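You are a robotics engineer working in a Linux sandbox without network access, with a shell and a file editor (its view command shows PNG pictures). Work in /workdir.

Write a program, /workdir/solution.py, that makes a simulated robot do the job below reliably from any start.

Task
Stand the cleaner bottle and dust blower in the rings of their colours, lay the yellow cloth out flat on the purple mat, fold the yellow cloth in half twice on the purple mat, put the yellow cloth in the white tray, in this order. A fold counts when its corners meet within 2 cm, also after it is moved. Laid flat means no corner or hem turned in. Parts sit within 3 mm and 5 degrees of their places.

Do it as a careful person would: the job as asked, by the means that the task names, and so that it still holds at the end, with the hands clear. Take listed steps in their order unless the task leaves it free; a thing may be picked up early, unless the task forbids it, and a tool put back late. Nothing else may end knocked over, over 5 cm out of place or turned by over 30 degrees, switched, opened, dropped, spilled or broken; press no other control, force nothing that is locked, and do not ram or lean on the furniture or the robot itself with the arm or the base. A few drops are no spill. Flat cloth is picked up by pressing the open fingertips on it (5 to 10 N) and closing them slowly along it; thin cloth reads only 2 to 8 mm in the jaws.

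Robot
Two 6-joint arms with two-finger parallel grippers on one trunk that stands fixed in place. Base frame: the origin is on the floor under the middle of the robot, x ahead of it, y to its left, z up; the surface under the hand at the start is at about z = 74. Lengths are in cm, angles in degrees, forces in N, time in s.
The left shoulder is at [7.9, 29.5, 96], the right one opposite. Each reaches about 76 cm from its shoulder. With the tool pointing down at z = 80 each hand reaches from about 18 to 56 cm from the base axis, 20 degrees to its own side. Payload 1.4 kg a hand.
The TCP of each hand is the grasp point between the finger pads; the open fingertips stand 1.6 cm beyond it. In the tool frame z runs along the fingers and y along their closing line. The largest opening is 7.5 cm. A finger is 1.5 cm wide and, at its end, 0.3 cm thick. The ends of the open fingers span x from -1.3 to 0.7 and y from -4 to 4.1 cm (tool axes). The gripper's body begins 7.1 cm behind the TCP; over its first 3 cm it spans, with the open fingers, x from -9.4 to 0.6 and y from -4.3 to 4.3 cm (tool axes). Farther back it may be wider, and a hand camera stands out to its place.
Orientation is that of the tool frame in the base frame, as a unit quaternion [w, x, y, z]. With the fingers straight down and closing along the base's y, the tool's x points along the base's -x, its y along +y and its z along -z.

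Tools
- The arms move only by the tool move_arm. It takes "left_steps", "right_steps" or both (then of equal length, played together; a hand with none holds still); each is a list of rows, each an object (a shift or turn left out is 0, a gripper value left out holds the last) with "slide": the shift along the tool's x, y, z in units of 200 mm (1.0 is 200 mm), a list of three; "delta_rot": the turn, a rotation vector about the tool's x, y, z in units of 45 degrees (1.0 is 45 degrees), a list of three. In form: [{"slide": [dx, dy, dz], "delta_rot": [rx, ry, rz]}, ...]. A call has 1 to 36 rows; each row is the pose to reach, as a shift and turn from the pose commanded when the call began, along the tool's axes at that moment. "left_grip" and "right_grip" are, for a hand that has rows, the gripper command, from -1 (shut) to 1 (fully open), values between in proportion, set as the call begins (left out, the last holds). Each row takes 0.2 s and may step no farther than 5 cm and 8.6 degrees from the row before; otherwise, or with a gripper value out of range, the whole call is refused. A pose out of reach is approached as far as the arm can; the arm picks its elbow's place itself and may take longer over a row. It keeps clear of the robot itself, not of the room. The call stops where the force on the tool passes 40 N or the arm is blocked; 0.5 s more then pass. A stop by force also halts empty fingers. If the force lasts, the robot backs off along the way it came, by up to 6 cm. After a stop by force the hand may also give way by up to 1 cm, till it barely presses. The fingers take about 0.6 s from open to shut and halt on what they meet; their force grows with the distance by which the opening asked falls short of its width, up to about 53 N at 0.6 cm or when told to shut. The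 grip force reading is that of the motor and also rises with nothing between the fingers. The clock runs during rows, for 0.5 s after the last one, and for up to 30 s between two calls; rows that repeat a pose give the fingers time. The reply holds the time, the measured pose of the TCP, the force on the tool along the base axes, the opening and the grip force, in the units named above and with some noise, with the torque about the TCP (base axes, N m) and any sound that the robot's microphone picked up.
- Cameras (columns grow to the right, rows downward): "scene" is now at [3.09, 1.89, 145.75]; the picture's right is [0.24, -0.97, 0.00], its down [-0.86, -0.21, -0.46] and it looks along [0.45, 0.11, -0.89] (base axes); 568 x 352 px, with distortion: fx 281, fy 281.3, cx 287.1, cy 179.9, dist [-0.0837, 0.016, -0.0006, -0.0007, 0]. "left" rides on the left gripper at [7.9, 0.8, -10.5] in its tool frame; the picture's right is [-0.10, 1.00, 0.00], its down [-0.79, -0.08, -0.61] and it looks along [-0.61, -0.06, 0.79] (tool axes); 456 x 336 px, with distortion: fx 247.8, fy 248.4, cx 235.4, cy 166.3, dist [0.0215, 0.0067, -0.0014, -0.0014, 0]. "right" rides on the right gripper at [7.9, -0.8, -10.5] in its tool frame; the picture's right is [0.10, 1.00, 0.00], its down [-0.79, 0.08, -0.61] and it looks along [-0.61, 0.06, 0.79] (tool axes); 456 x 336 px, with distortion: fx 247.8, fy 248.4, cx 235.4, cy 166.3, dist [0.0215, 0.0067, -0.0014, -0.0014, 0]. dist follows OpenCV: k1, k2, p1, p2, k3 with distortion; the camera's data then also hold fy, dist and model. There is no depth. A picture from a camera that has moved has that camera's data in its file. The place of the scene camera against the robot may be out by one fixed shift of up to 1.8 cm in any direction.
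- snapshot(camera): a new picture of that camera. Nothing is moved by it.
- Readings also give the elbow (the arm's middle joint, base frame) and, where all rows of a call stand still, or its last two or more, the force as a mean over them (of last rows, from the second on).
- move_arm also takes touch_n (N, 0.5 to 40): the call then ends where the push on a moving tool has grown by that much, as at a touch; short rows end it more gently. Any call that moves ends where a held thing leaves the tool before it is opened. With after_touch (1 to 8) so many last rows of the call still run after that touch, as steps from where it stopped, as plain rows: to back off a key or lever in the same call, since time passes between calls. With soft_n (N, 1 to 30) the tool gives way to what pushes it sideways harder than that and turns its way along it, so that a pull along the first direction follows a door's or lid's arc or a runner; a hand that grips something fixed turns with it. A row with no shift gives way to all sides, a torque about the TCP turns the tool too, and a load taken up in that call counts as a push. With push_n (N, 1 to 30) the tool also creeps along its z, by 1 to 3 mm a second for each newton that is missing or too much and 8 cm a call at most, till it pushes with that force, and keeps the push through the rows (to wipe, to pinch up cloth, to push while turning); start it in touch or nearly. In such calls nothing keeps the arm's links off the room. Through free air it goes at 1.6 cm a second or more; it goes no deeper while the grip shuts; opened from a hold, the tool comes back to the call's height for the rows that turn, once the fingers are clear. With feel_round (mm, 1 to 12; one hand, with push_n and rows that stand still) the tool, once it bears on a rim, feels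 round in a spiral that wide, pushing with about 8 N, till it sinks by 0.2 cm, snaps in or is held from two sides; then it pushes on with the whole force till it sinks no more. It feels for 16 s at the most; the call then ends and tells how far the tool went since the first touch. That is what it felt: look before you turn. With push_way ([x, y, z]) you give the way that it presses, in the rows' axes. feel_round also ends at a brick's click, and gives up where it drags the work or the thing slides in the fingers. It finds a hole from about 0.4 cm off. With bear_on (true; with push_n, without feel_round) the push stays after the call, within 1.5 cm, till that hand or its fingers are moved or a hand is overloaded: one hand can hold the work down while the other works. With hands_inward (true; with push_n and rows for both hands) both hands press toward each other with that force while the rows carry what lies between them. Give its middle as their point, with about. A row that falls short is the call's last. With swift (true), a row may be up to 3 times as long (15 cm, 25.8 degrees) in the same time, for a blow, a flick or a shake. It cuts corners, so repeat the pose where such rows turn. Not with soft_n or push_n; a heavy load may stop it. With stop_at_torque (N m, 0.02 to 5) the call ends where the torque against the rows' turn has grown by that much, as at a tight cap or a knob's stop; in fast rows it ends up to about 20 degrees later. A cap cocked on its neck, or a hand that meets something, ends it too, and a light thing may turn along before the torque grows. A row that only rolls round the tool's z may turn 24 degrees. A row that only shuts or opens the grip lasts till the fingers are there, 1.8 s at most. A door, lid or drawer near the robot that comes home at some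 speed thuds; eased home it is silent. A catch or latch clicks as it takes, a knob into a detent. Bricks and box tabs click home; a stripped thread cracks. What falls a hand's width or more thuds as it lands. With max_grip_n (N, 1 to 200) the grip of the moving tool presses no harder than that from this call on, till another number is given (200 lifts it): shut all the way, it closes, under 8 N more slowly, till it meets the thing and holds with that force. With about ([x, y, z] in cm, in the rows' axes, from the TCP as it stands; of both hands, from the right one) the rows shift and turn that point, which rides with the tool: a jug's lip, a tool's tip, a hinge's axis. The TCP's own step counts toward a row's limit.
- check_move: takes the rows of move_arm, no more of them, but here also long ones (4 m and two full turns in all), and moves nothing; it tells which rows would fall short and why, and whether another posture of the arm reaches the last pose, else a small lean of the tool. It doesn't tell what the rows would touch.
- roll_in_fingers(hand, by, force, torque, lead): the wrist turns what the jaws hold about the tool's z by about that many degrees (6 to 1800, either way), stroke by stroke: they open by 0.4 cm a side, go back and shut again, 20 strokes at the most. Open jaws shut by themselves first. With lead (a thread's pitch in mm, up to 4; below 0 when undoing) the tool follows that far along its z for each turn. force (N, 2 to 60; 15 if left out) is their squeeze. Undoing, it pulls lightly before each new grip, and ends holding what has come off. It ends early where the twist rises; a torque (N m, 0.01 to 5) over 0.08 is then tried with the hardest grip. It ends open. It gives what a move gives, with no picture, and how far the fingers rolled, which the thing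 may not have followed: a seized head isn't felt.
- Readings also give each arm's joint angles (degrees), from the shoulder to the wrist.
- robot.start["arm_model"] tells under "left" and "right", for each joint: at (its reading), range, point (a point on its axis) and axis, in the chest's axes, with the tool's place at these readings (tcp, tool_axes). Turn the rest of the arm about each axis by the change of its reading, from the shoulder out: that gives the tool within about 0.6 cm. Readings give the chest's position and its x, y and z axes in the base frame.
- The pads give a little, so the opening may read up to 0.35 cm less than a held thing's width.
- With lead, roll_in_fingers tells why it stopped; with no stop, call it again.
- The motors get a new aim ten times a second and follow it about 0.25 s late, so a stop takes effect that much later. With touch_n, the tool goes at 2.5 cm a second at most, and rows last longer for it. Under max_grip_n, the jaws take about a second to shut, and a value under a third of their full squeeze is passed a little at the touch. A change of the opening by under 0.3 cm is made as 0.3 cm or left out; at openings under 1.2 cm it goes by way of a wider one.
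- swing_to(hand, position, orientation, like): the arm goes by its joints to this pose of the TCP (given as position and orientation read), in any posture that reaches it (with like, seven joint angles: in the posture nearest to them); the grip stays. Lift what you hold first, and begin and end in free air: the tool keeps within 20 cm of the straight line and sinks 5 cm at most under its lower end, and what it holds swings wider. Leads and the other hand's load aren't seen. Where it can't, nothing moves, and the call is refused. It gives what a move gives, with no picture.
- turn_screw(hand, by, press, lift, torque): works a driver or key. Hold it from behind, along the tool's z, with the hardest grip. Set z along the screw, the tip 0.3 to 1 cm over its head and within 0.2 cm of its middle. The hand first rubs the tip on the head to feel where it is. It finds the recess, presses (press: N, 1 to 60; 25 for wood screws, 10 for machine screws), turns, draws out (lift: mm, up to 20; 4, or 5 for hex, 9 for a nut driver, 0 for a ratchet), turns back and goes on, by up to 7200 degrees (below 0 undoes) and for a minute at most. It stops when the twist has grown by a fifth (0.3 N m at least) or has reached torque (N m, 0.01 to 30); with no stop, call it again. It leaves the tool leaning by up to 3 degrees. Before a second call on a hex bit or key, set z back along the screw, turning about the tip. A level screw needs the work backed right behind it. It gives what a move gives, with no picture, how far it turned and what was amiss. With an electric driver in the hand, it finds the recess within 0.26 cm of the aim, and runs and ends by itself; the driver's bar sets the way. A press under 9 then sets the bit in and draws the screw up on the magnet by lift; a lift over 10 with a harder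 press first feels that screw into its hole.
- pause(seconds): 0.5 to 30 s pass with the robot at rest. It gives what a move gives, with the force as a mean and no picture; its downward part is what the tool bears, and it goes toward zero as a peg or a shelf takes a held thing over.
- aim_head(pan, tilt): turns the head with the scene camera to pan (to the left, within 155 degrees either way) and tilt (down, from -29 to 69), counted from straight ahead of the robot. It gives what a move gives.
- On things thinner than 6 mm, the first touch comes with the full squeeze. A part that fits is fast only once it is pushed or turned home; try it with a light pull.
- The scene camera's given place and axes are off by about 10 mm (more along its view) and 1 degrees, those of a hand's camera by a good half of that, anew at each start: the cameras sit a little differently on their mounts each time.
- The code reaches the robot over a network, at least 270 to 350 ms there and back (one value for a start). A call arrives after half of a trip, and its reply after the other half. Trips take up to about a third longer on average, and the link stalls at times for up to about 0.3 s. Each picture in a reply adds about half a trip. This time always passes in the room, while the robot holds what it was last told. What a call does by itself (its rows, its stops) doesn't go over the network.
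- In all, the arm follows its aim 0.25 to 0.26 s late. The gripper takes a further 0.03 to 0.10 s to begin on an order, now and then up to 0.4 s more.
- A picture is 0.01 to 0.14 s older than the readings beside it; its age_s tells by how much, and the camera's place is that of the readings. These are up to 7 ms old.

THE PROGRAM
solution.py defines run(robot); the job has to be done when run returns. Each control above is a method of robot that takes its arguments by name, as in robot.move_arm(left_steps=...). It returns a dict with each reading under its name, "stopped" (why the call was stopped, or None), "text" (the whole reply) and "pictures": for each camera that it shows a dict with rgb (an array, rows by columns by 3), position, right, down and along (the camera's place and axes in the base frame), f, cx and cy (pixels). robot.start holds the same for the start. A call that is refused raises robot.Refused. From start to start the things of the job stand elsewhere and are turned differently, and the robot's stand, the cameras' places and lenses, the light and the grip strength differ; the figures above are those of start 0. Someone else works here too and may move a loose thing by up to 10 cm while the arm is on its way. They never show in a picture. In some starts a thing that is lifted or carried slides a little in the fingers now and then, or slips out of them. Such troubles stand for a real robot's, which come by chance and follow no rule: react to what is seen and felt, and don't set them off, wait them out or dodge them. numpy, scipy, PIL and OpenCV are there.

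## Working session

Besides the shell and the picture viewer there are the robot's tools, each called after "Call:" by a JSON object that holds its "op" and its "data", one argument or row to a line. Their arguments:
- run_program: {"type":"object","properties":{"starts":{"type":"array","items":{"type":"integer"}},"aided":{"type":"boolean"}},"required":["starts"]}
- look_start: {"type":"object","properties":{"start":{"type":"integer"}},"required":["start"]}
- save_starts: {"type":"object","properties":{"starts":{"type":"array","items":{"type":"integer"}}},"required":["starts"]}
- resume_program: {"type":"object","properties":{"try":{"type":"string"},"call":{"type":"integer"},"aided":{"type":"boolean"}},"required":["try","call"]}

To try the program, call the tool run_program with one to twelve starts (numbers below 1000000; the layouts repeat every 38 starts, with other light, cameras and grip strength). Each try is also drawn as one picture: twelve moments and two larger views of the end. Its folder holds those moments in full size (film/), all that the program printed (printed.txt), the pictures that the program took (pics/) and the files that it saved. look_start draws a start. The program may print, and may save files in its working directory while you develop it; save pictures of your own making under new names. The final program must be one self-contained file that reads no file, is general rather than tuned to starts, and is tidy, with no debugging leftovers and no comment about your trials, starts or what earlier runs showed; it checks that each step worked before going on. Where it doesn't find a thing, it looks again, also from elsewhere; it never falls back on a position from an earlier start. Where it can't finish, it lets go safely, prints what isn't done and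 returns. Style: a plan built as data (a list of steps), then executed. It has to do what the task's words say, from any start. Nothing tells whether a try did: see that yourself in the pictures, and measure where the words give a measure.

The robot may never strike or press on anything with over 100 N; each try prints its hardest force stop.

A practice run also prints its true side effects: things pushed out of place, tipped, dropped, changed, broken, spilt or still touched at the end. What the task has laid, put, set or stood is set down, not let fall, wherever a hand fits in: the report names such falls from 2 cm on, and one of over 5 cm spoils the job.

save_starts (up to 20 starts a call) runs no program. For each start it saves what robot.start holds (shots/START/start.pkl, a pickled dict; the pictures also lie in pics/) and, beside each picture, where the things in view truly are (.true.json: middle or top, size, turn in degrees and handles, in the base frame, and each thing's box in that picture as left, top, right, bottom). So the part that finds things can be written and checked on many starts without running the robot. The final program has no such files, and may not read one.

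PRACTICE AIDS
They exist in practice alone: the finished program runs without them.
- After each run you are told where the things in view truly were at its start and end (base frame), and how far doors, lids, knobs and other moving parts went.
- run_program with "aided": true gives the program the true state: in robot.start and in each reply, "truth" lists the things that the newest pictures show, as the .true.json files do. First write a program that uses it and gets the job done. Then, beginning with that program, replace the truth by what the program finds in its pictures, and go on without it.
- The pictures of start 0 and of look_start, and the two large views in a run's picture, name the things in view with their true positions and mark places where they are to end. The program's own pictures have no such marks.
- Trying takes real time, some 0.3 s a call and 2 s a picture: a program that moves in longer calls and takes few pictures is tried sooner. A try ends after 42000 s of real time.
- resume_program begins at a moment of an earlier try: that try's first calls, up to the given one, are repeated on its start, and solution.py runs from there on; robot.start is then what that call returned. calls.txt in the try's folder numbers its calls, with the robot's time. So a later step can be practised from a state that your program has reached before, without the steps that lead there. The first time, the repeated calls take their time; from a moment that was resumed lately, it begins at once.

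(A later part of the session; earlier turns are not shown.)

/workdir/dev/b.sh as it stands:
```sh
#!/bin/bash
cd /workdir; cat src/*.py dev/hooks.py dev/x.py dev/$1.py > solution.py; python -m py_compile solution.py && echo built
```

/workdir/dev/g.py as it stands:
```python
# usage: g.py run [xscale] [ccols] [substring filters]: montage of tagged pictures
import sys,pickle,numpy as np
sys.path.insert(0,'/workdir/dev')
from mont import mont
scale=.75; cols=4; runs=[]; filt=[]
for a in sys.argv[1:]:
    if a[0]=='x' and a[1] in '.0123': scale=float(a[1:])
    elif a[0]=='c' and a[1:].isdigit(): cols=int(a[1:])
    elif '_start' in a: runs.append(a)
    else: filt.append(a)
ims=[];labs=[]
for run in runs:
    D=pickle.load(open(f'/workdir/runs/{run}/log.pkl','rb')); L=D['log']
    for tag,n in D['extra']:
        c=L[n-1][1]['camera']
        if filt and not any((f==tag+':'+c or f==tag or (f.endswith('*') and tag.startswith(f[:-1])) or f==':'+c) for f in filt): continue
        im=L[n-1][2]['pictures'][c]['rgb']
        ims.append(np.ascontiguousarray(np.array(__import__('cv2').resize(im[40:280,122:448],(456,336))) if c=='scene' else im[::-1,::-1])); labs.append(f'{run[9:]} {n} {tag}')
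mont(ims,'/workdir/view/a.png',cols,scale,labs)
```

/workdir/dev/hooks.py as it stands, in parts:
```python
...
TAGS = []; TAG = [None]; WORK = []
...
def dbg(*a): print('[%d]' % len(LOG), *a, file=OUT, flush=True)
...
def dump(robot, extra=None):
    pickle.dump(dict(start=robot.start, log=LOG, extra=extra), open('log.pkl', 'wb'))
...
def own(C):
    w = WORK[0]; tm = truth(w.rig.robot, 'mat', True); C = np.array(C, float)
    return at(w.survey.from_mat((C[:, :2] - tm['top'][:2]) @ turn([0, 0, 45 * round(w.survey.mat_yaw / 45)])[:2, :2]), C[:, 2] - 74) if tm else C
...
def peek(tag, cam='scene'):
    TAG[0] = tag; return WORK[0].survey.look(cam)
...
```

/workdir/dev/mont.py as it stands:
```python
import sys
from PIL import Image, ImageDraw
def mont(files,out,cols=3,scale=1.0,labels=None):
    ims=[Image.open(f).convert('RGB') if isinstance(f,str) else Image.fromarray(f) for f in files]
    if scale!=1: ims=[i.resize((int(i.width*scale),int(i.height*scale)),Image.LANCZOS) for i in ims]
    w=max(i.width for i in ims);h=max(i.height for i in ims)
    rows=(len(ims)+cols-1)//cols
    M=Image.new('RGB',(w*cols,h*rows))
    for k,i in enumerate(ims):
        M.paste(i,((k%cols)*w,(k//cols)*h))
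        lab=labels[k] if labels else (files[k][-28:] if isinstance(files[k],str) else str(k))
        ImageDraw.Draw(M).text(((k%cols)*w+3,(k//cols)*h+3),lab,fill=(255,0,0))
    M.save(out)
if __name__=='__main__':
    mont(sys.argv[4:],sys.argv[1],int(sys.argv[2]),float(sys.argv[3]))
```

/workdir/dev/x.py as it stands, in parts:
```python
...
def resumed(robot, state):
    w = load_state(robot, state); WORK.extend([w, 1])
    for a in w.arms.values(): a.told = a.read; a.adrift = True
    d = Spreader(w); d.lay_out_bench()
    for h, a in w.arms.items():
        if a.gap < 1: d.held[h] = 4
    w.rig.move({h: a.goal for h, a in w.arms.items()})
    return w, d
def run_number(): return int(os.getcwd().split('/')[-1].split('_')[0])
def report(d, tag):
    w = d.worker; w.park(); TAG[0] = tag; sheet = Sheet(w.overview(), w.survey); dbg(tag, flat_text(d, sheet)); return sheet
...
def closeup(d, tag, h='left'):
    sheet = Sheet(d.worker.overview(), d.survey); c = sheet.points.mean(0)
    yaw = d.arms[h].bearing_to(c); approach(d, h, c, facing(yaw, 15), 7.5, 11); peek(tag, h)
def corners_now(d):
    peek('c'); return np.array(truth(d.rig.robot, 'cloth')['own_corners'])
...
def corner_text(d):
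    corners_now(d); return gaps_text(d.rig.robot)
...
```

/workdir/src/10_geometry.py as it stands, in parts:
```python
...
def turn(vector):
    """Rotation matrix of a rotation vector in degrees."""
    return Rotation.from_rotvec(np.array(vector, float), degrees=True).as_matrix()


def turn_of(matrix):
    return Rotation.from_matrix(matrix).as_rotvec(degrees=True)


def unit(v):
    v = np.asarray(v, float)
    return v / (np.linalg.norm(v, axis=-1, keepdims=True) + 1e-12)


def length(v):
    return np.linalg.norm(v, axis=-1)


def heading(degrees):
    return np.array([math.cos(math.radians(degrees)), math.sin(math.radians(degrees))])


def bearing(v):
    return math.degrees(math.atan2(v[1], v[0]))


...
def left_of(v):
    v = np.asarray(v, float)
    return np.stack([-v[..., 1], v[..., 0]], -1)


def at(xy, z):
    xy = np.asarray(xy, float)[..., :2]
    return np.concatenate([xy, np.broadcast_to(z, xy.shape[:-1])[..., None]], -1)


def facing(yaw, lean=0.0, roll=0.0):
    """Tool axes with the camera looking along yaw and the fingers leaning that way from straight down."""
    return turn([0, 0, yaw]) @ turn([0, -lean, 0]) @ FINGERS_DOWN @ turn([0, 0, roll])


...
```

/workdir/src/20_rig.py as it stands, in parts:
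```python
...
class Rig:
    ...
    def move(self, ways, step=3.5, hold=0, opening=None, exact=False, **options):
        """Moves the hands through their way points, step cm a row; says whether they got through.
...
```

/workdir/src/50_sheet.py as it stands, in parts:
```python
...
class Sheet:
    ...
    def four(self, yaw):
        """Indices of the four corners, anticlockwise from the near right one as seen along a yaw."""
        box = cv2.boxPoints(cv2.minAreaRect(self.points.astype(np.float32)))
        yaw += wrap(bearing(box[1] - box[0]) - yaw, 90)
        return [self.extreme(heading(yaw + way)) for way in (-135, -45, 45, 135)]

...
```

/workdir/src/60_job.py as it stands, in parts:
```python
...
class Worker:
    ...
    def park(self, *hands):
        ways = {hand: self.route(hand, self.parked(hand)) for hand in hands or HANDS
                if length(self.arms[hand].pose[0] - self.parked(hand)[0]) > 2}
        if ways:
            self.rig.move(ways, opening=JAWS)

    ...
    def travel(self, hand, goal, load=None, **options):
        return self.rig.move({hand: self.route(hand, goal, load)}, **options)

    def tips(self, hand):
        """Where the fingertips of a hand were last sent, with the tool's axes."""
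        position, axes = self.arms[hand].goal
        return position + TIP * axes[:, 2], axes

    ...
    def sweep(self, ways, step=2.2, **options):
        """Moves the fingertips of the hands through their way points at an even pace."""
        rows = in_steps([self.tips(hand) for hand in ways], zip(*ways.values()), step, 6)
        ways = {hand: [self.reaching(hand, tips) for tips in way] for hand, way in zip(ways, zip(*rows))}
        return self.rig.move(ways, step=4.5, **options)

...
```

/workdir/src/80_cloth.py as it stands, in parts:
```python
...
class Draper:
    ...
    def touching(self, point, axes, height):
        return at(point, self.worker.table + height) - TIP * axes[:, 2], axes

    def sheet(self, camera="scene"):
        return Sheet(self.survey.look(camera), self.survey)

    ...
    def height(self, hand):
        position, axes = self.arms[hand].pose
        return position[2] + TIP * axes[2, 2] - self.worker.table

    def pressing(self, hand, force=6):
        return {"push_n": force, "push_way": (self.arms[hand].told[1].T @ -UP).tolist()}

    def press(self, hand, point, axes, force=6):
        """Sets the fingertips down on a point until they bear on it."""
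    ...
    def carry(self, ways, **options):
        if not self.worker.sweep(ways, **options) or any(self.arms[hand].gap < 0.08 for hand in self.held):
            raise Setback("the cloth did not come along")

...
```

View /workdir/view/a.png

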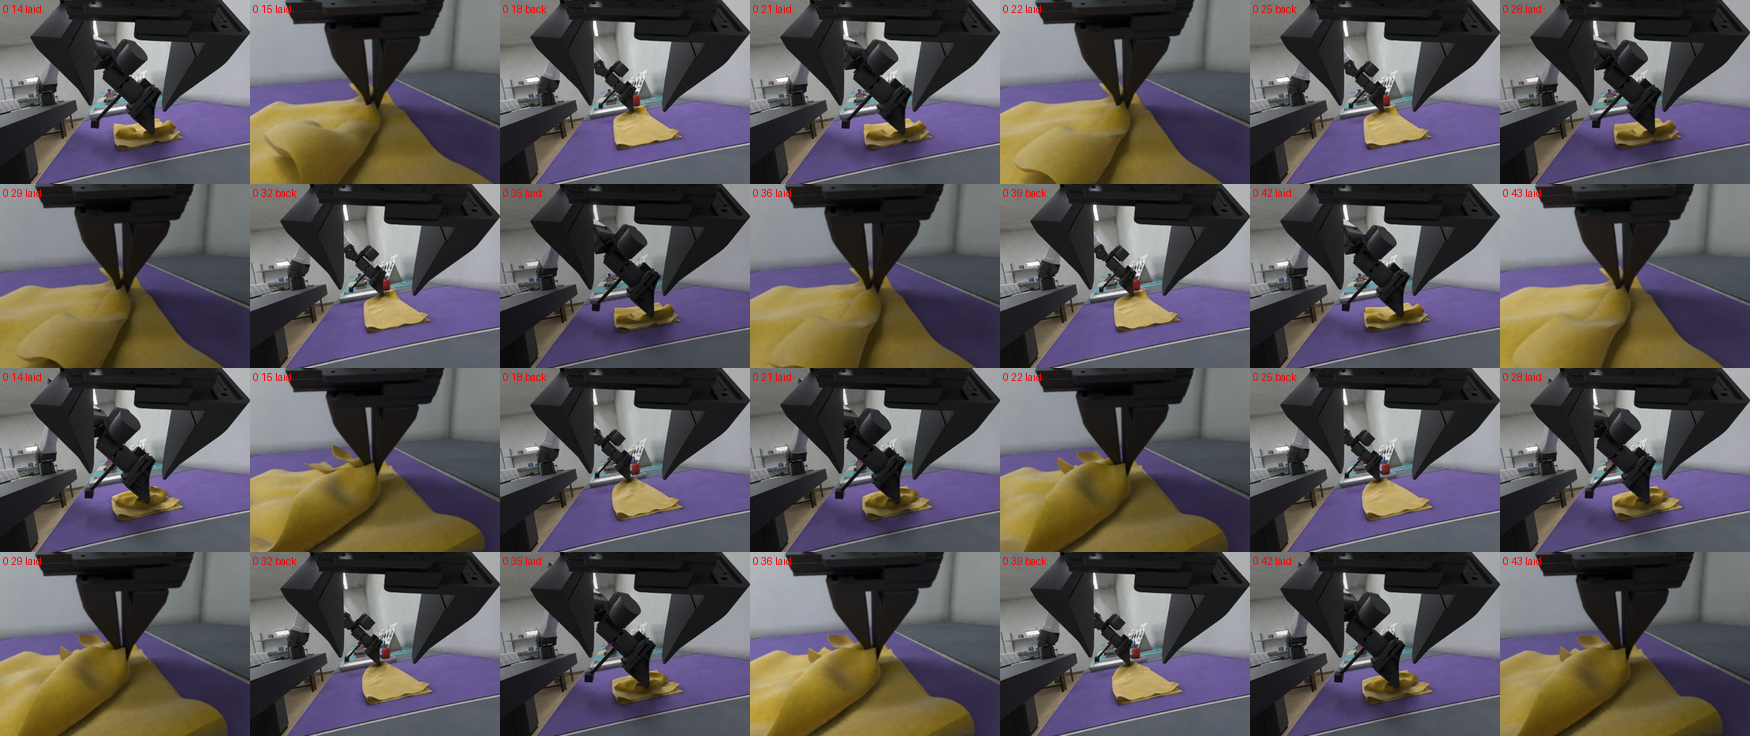

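```bash
cd /workdir && ls runs | tail -2 && cat >> dev/x.py <<'EOF'
def flip_trials(d, inset, trials, h='left', opening=4, out=.6):
    w = d.worker; sheet = report(d, 'before'); P = sheet.points[sheet.four(w.survey.mat_yaw)]; u = unit(P[2] + P[3] - P[0] - P[1]); n = -left_of(u)
    C = own(corners_now(d))[:, :2]; L = C[(C - C.mean(0)) @ u > 0]
    p = L.mean(0) - inset * n - (opening / 2 - out) * u; axes = facing(bearing(n), 15)
    w.travel(h, d.touching(p, axes, 4), opening=opening); d.press(h, p, axes)
    w.rig.move({h: d.arms[h].goal}, hold=7, opening=0, **d.pressing(h)); d.held[h] = opening
    w.travel('right', (at([40, -28], w.table + 12), facing(85, 40)), opening=7.5)
    d.carry({h: [(at(p, w.table + 1.5), axes), (at(p + 13 * u - 2 * n, w.table + 6), axes)]})
    for k, (roll, lean) in enumerate(trials):
        C = own(corners_now(d))[:, :2]; far = C[np.argsort(C @ u)[:2]].mean(0); end = far - inset * n + 2.5 * u
        T = lambda s, z, r=0, q=15: (at(end + s * u, w.table + z), turn(at(n * r, 0)) @ facing(bearing(n), q))
        if k: d.carry({h: [T(14, 13), T(27, 6), T(30.2, 2)]}, hold=2); peek('back', h)
        d.carry({h: [T(24, 10), T(14.5, 12.5, roll, lean), T(7, 9, roll, lean), T(2, 3.9, roll, lean), T(0, 1.8, roll, lean)]}, step=2.5, hold=1)
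        dbg('trial', inset, (roll, lean), 'pitched %.0f' % length(turn_of(w.tips(h)[1].T @ T(0, 0, roll, lean)[1])), corner_text(d)); peek('laid', 'right'); peek('laid', h)
EOF
cat > dev/e23.py <<'EOF'
def run(robot):
    try:
        w, d = resumed(robot, '018_start0/stood'); v = run_number() % 2
        flip_trials(d, (5.6, 7.0)[v], [(50, 25), (30, 25), (0, 15), (0, -5), (65, 25)])
    except (Trouble, Setback) as e:
        dbg('TROUBLE', e); peek('trouble')
    finally:
        dump(robot, TAGS)
EOF
dev/b.sh e23
```

```text
046_start0
047_start0
built
```

Call:
{"op": "resume_program", "data": {
  "try": "035_start0",
  "call": 221,
  "aided": true
}}

```text
start 0: the program ran to its end; ended at 499 s after 43 calls; force stops 0; side effects: clean cloth is still touched; picture: runs/048_start0/film.png
truly, at the start (base frame, cm): blue screen cleaner bottle middle [42.9, 16.1, 81.2], turned -69.0 degrees; red dust blower middle [60.9, 7.5, 80.4], turned 2.0 degrees; yellow cloth middle [43.9, -23.8, 75.8], its own corners [[37.6, -19.3, 74.1], [36.0, -30.8, 74.1], [51.3, -24.1, 74.1], [43.5, -15.6, 74.5]], 25% lying open; purple mat top [54.6, 8.6, 74.0], turned -90.0 degrees; white tray top [36.8, 46.9, 74.4], turned -90.0 degrees; white tray middle [40.6, 46.9, 75.8], turned -90.0 degrees
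truly, at the end (base frame, cm): blue screen cleaner bottle middle [53.0, 51.9, 81.6], turned -22.0 degrees; red dust blower middle [53.1, 42.1, 80.8], turned 39.0 degrees; yellow cloth middle [46.0, 13.5, 74.9], its own corners [[52.4, 5.5, 79.3], [53.5, 7.2, 78.6], [54.1, 5.4, 74.3], [53.9, 5.8, 75.6]], 23% lying open; purple mat top [54.6, 8.6, 74.0], turned -90.0 degrees; white tray top [36.8, 46.9, 74.4], turned -90.0 degrees; white tray middle [40.6, 46.9, 75.8], turned -90.0 degrees
```

Call:
{"op": "resume_program", "data": {
  "try": "035_start0",
  "call": 221,
  "aided": true
}}

```text
start 0: the program ran to its end; ended at 501 s after 44 calls; force stops 0; side effects: clean cloth is still touched; picture: runs/049_start0/film.png
truly, at the start (base frame, cm): blue screen cleaner bottle middle [42.9, 16.1, 81.2], turned -69.0 degrees; red dust blower middle [60.9, 7.5, 80.4], turned 2.0 degrees; yellow cloth middle [43.9, -23.8, 75.8], its own corners [[37.6, -19.3, 74.1], [36.0, -30.8, 74.1], [51.3, -24.1, 74.1], [43.5, -15.6, 74.5]], 25% lying open; purple mat top [54.6, 8.6, 74.0], turned -90.0 degrees; white tray top [36.8, 46.9, 74.4], turned -90.0 degrees; white tray middle [40.6, 46.9, 75.8], turned -90.0 degrees
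truly, at the end (base frame, cm): blue screen cleaner bottle middle [53.0, 51.9, 81.6], turned -22.0 degrees; red dust blower middle [53.1, 42.1, 80.8], turned 39.0 degrees; yellow cloth middle [44.7, 14.0, 74.8], its own corners [[49.2, 7.4, 80.9], [45.3, 14.7, 76.3], [53.0, 4.5, 74.3], [53.1, 5.9, 75.6]], 25% lying open; purple mat top [54.6, 8.6, 74.0], turned -90.0 degrees; white tray top [36.8, 46.9, 74.4], turned -90.0 degrees; white tray middle [40.6, 46.9, 75.8], turned -90.0 degrees
```

```bash
cd /workdir && R=$(ls runs | tail -2); for r in $R; do echo == $r; cut -c1-230 runs/${r}/dbg.txt | grep -v "<c>"; done; python dev/g.py $R x.55 c7 :left :right
```

```text
== 048_start0
[2]   <before> t=423 open 0.51 top 2.0 (51.3 21.3 1.4) (52.8 21.0 0.1) (51.9 -14.3 0.2) (51.6 -13.9 1.7) sides [ 2.  35.3  1.6 35.1]
[2] before share 0.497 sides [16.8 35.2 16.3 35.6] diag [38.8 39.4] ang [102, 94, 97, 95] dev -0.3/0.0 -0.4/0.0 -0.4/0.0 -0.9/0.0
[7] pressed left h 0.14 off [0.12 0.04] [-2.44  0.97  6.32]
[13] trial 5.6 (50, 25) pitched 13 max 5.9  (-1.0 0.8 4.3) (-0.4 2.3 4.4) (0.8 -1.8 0.3) (0.5 -1.2 1.7)
[16]    margin left -1.9 at [47.79 35.18 76.  ]
[20] trial 5.6 (30, 25) pitched 0 max 5.7  (-0.4 0.8 4.4) (0.0 2.5 4.1) (0.3 -1.8 0.3) (0.2 -1.4 1.3)
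[23]    margin left -2.3 at [47.4  35.49 76.  ]
[27] trial 5.6 (0, 15) pitched 0 max 5.6  (-0.4 1.7 3.0) (-0.3 3.0 1.4) (0.4 -2.5 0.3) (0.3 -2.2 1.2)
[30]    margin left -2.3 at [47.5  35.64 76.  ]
[34] trial 5.6 (0, -5) pitched 3 max 5.6  (-0.3 1.9 1.3) (-0.2 3.1 0.8) (0.2 -2.5 0.3) (0.3 -2.4 0.5)
[37]    margin left -2.3 at [47.5  35.94 76.  ]
[39]    margin left -2.1 at [47.22  5.74 75.8 ]
[41] trial 5.6 (65, 25) pitched 36 max 5.3  (-1.1 -0.5 5.3) (0.0 1.2 4.6) (0.6 -0.6 0.3) (0.4 -0.2 1.6)
== 049_start0
[2]   <before> t=423 open 0.51 top 2.0 (51.3 21.3 1.4) (52.8 21.0 0.1) (51.9 -14.3 0.2) (51.6 -13.9 1.7) sides [ 2.  35.3  1.6 35.1]
[2] before share 0.497 sides [16.8 35.2 16.3 35.6] diag [38.8 39.4] ang [102, 94, 97, 95] dev -0.3/0.0 -0.4/0.0 -0.4/0.0 -0.9/0.0
[8] pressed left h 0.15 off [ 0.15 -0.06] [-3.35  1.02  8.07]
[14] trial 7.0 (50, 25) pitched 8 max 12.8  (0.4 -1.6 5.0) (-5.2 7.1 1.5) (2.5 -3.1 0.3) (2.2 -2.4 1.7)
[17]    margin left -1.7 at [45.7 35.4 76. ]
[21] trial 7.0 (30, 25) pitched 0 max 11.7  (0.6 -0.8 4.9) (-4.8 6.2 2.1) (2.2 -3.0 0.2) (2.1 -2.4 1.3)
[24]    margin left -1.8 at [45.3  36.01 76.  ]
[28] trial 7.0 (0, 15) pitched 0 max 12.3  (-0.7 2.3 3.1) (-4.9 5.0 2.4) (2.8 -4.4 0.3) (2.8 -3.0 1.7)
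[31]    margin left -2.1 at [45.26 37.01 76.  ]
[35] trial 7.0 (0, -5) pitched 0 max 12.6  (0.1 2.3 1.3) (-5.2 5.2 2.4) (2.6 -4.5 0.3) (2.6 -3.0 1.7)
[38]    margin left -2.1 at [45.27 37.36 76.  ]
[40]    margin left -1.3 at [44.99  7.16 75.8 ]
[42] trial 7.0 (65, 25) pitched 30 max 12.9  (-1.0 -0.7 6.9) (-4.8 6.6 2.3) (2.8 -3.7 0.3) (2.9 -2.3 1.6)
```

View /workdir/view/a.png

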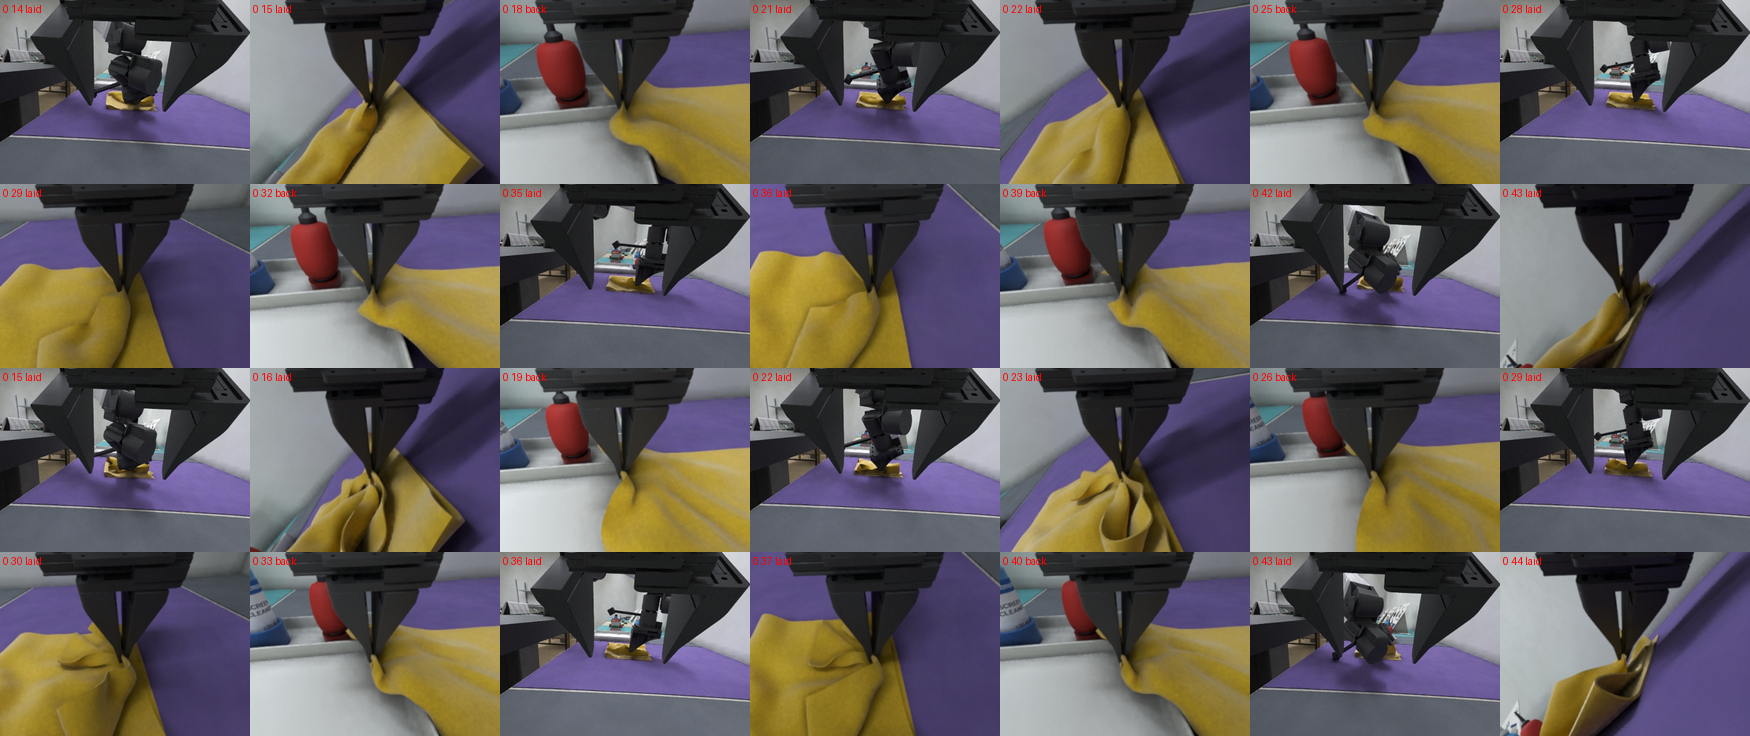

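```bash
cd /workdir && cat >> dev/x.py <<'EOF'
def brush(d, heights, opening, way=-120, h='right'):
    w = d.worker; sheet = report(d, 'before'); P = sheet.points[sheet.four(w.survey.mat_yaw)]
    w.travel('left', (at([40, 22], w.table + 10), facing(-90, 40)), opening=7.5); peek('b0', 'left')
    v = heading(way); axes = facing(way + 180, 10); c = P[0] + (P[1] - P[0]) * .08
    for z in heights:
        w.travel(h, d.touching(c - 13 * v, axes, 5), opening=opening); peek('hover', h)
        w.sweep({h: [(at(c - s * v, w.table + zz), axes) for s, zz in ((13, z + .5), (10, z), (4, z))]}, step=1.2, exact=True); peek('mid', 'left'); dbg(d.height(h))
        w.sweep({h: [(at(c - s * v, w.table + zz), axes) for s, zz in ((-2, z), (-3, 6))]}, step=1.2); peek('end', 'left'); dbg('brushed', z, corner_text(d))
    w.park(); closeup(d, 'packet')
EOF
cat > dev/e23.py <<'EOF'
def run(robot):
    try:
        w, d = resumed(robot, '018_start0/stood'); v = run_number() % 2
        brush(d, (1.9, 1.3), (0, 4)[v])
    except (Trouble, Setback) as e:
        dbg('TROUBLE', e); peek('trouble')
    finally:
        dump(robot, TAGS)
EOF
dev/b.sh e23
```

```text
built
```

Call:
{"op": "resume_program", "data": {
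  "try": "035_start0",
  "call": 254,
  "aided": true
}}

```text
start 0: the program ran to its end; ended at 505 s after 22 calls; force stops 0; side effects: none; picture: runs/050_start0/film.png
truly, at the start (base frame, cm): blue screen cleaner bottle middle [42.9, 16.1, 81.2], turned -69.0 degrees; red dust blower middle [60.9, 7.5, 80.4], turned 2.0 degrees; yellow cloth middle [43.9, -23.8, 75.8], its own corners [[37.6, -19.3, 74.1], [36.0, -30.8, 74.1], [51.3, -24.1, 74.1], [43.5, -15.6, 74.5]], 25% lying open; purple mat top [54.6, 8.6, 74.0], turned -90.0 degrees; white tray top [36.8, 46.9, 74.4], turned -90.0 degrees; white tray middle [40.6, 46.9, 75.8], turned -90.0 degrees
truly, at the end (base frame, cm): blue screen cleaner bottle middle [53.0, 51.9, 81.6], turned -22.0 degrees; yellow cloth middle [45.2, -1.5, 74.4], its own corners [[52.9, -10.6, 75.0], [53.6, -9.7, 74.9], [53.6, -9.8, 74.3], [53.5, -10.1, 74.4]], 26% lying open; purple mat top [54.6, 8.6, 74.0], turned -90.0 degrees
```

Call:
{"op": "resume_program", "data": {
  "try": "035_start0",
  "call": 254,
  "aided": true
}}

```text
start 0: the program ran to its end; ended at 505 s after 22 calls; force stops 0; side effects: none; picture: runs/051_start0/film.png
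truly, at the start (base frame, cm): blue screen cleaner bottle middle [42.9, 16.1, 81.2], turned -69.0 degrees; red dust blower middle [60.9, 7.5, 80.4], turned 2.0 degrees; yellow cloth middle [43.9, -23.8, 75.8], its own corners [[37.6, -19.3, 74.1], [36.0, -30.8, 74.1], [51.3, -24.1, 74.1], [43.5, -15.6, 74.5]], 25% lying open; purple mat top [54.6, 8.6, 74.0], turned -90.0 degrees; white tray top [36.8, 46.9, 74.4], turned -90.0 degrees; white tray middle [40.6, 46.9, 75.8], turned -90.0 degrees
truly, at the end (base frame, cm): blue screen cleaner bottle middle [53.0, 51.9, 81.6], turned -22.0 degrees; yellow cloth middle [45.3, -1.5, 74.4], its own corners [[52.9, -10.6, 75.0], [53.7, -9.6, 74.9], [53.6, -9.8, 74.3], [53.5, -10.1, 74.4]], 26% lying open; purple mat top [54.6, 8.6, 74.0], turned -90.0 degrees
```

```bash
cd /workdir && R=$(ls runs | tail -2); for r in $R; do echo == $r; cut -c1-230 runs/${r}/dbg.txt | grep -v "<c>"; done; python dev/g.py $R x.9 c4 :left :right
```

```text
== 050_start0
[2]   <before> t=468 open 0.26 top 3.2 (51.6 -10.9 1.1) (52.4 -9.9 1.1) (52.3 -10.1 0.3) (52.2 -10.4 0.4) sides [1.3 0.8 0.3 1. ]
[2] before share 0.262 sides [17.3 17.7 17.5 17.1] diag [24.7 24.5] ang [99, 102, 99, 101] dev -0.4/0.0 -0.8/0.0 -0.5/0.0 -0.4/0.0
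[8] 1.6901257393444666
[11] brushed 1.9 max 1.3  (-0.5 -0.5 1.0) (0.2 0.3 1.0) (0.2 0.2 0.3) (0.1 -0.1 0.4)
[15] 1.233566079651169
[18] brushed 1.3 max 1.3  (-0.5 -0.5 1.0) (0.2 0.3 0.9) (0.2 0.2 0.3) (0.1 -0.1 0.4)
[20]   <closeup> t=500 open 0.26 top 2.5 (51.6 -10.9 1.0) (52.3 -10.0 0.9) (52.3 -10.1 0.3) (52.2 -10.4 0.4) sides [1.1 0.6 0.3 1. ]
== 051_start0
[2]   <before> t=468 open 0.26 top 3.2 (51.6 -10.9 1.1) (52.4 -9.9 1.1) (52.3 -10.1 0.3) (52.2 -10.4 0.4) sides [1.3 0.8 0.3 1. ]
[2] before share 0.262 sides [17.3 17.7 17.5 17.1] diag [24.7 24.5] ang [99, 102, 99, 101] dev -0.4/0.0 -0.8/0.0 -0.5/0.0 -0.4/0.0
[8] 1.6001440650775294
[11] brushed 1.9 max 1.3  (-0.5 -0.6 1.0) (0.3 0.4 0.9) (0.2 0.2 0.3) (0.1 -0.1 0.4)
[15] 1.2317405191902395
[18] brushed 1.3 max 1.3  (-0.5 -0.6 1.0) (0.3 0.4 0.9) (0.2 0.2 0.3) (0.1 -0.1 0.4)
[20]   <closeup> t=500 open 0.26 top 2.0 (51.6 -10.9 1.0) (52.4 -9.9 0.9) (52.3 -10.1 0.3) (52.2 -10.4 0.4) sides [1.3 0.6 0.3 1. ]
```

View /workdir/view/a.png

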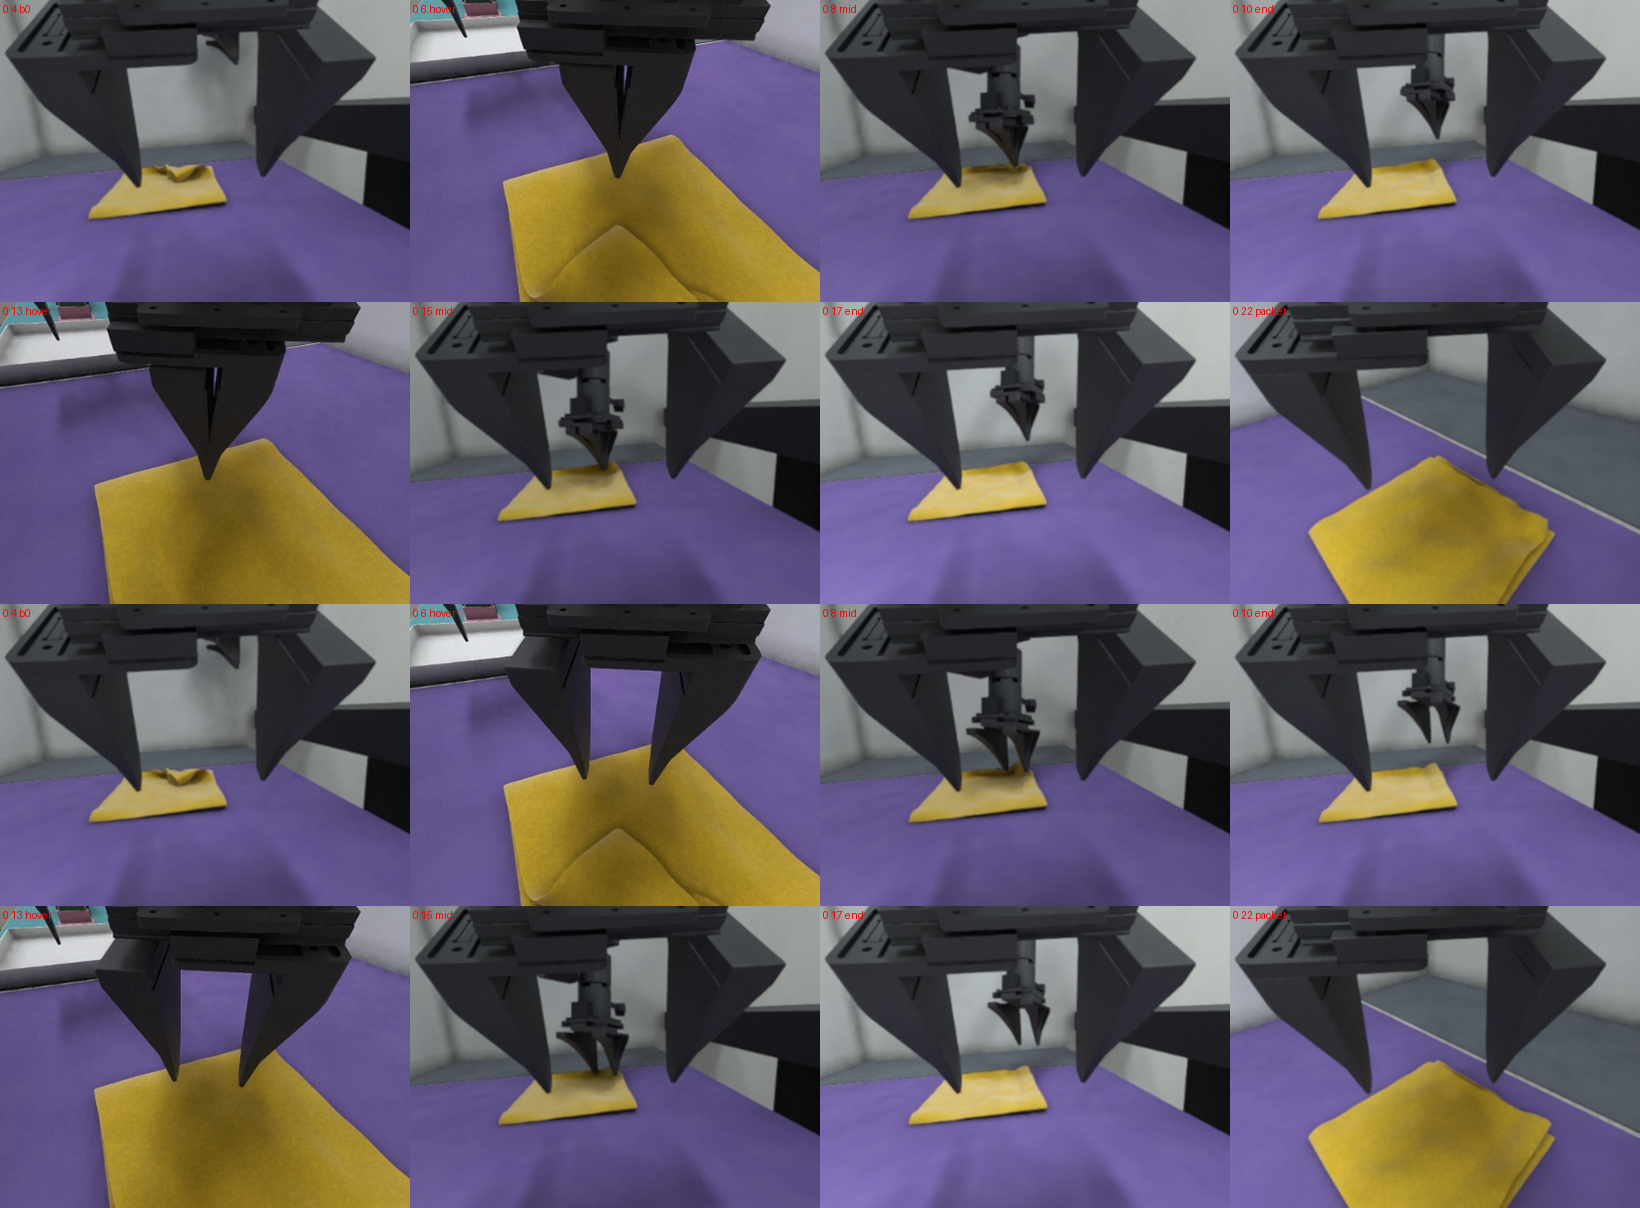

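```bash
cd /workdir && ls runs | grep 018; python dev/g.py $(ls runs | grep 018 | head -4) x.5 c9 :scene; grep -h -- "--\|flat?\|SETBACK\|TROUBLE\|DONE\|<" runs/018_start0/dbg.txt | cut -c1-200 | head -40
```

```text
018_start0
018_start1
018_start2
018_start3
018_start5
018_start7
[63] DONE cleaner bottle 102.4
[85] DONE dust blower 140.7
[87]   <spread> t=144 open 0.25 top 5.9 (36.2 -19.4 0.1) (34.5 -30.9 0.1) (49.9 -24.3 0.1) (42.2 -15.8 0.5) sides [11.6 16.7 11.5  7. ]
[87] flat? False share 0.254 sides [19.9 10.9 21.3 13. ] diag [22.2 25.2] ang [119, 140, 148, 81] dev -2.5/0.9 -1.5/0.0 -3.2/0.2 -2.2/0.0
[87] -- open_out ()
[94] -- trail ()
[98]   <hold_corner> t=179 open 0.32 top 5.4 (42.6 -32.4 2.2) (37.1 -5.7 0.1) (39.6 6.2 0.1) (32.9 -14.4 0.1) sides [27.3 12.1 21.6 20.6]
[108] -- trail ()
[112]   <hold_corner> t=221 open 0.36 top 4.5 (38.7 11.2 3.4) (35.9 -1.0 0.1) (41.1 -33.9 4.2) (41.4 -8.4 0.1) sides [12.9 33.6 25.8 20.1]
[125]   <open_out> t=262 open 0.77 top 3.4 (35.9 26.3 0.1) (60.7 21.1 0.5) (59.6 -7.3 1.9) (39.2 -8.5 1.2) sides [25.4 28.4 20.5 35. ]
[126] SETBACK the left hand does not get at the cloth [3.98, 0.28]
[127]   <setback> t=267 open 0.77 top 3.4 (35.9 26.3 0.1) (60.7 21.1 0.5) (59.6 -7.4 1.9) (39.2 -8.5 1.2) sides [25.4 28.5 20.5 35. ]
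[132]   <spread> t=275 open 0.78 top 2.4 (35.9 26.3 0.1) (60.7 21.0 0.5) (60.2 -9.4 1.1) (39.2 -8.5 1.2) sides [25.4 30.4 21.  35. ]
[132] flat? False share 0.782 sides [27.4 27.2 30.6 34.7] diag [39.3 45. ] ang [104, 95, 143, 100] dev -2.0/0.5 -0.7/1.4 -4.0/0.0 -1.3/0.0
[132] -- open_out ()
[139] -- trail ()
[143]   <hold_corner> t=311 open 0.36 top 5.8 (33.4 -6.7 0.1) (45.2 9.7 0.2) (36.8 -10.2 0.1) (41.5 -34.3 4.6) sides [20.2 21.6 25.  29.2]
[153] -- trail ()
[157]   <hold_corner> t=351 open 0.41 top 4.6 (42.1 -2.3 1.9) (45.3 -32.1 1.8) (43.5 -3.6 2.4) (31.4 8.3 0.1) sides [30.  28.6 17.1 15.1]
[167] -- trail ()
[171]   <hold_corner> t=393 open 0.38 top 4.8 (45.7 -5.9 0.1) (35.4 11.0 0.7) (38.1 -4.1 0.1) (44.9 -31.5 1.3) sides [19.8 15.4 28.2 25.6]
[178] SETBACK the cloth did not come along [0.18, 0.24]
[179]   <setback> t=412 open 0.15 top 25.0 (37.6 -1.0 0.1) (29.0 11.5 0.1) (31.9 12.9 6.7) (35.3 -9.1 21.5) sides [15.1  7.3 26.7 23. ]
[184]   <spread> t=422 open 0.24 top 5.7 (37.6 -0.7 0.1) (28.4 12.0 0.1) (35.3 12.5 1.2) (29.8 -13.1 0.1) sides [15.7  7.  26.3 14.7]
[184] flat? False share 0.234 sides [10.2 24.  13.3 27.6] diag [30.1 26.2] ang [68, 114, 108, 140] dev -0.5/0.9 -1.6/1.8 -1.6/0.1 -2.2/1.6
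[184] -- open_out ()
[191] -- trail ()
[195]   <hold_corner> t=455 open 0.45 top 7.3 (39.2 -12.9 0.1) (37.7 10.2 0.9) (44.0 -5.0 0.1) (41.4 -33.9 3.8) sides [23.2 16.4 29.3 21.5]
[205] SETBACK the cloth did not come along [7.48, 0.0]
[206]   <setback> t=474 open 0.47 top 3.9 (39.2 -12.9 0.1) (37.7 10.1 0.9) (44.0 -5.0 0.1) (42.8 -35.5 0.1) sides [23.1 16.3 30.5 22.8]
[210]   <spread> t=482 open 0.47 top 3.9 (39.2 -12.9 0.1) (37.7 10.1 0.9) (44.0 -5.0 0.1) (42.8 -35.5 0.1) sides [23.1 16.3 30.5 22.8]
[210] flat? False share 0.483 sides [ 7.2 42.  16.8 34.6] diag [45.3 33.7] ang [64, 148, 106, 124] dev -0.7/0.0 -9.0/0.0 -1.0/0.0 -0.3/2.9
[210] -- open_out ()
[217] -- trail ()
[221]   <hold_corner> t=515 open 0.43 top 7.8 (40.8 -13.9 0.1) (36.3 7.7 0.8) (45.4 -6.4 0.1) (41.1 -33.0 3.5) sides [22.1 16.8 27.2 19.4]
[231] SETBACK the cloth did not come along [3.98, 0.0]
[232]   <setback> t=535 open 0.45 top 4.3 (40.7 -13.9 0.1) (36.3 7.6 0.8) (45.4 -6.4 0.1) (41.8 -34.7 0.1) sides [22.  16.7 28.5 20.7]
[236]   <spread> t=543 open 0.45 top 4.3 (40.7 -13.9 0.1) (36.2 7.6 0.8) (45.4 -6.4 0.1) (41.8 -34.7 0.1) sides [22.  16.8 28.5 20.7]
[236] flat? False share 0.471 sides [ 6.  35.9 12.3 42.4] diag [38. 42.] ang [61, 146, 171, 106] dev -0.7/0.0 -5.3/0.0 -0.9/0.0 -6.1/2.0
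[236] -- open_out ()
```

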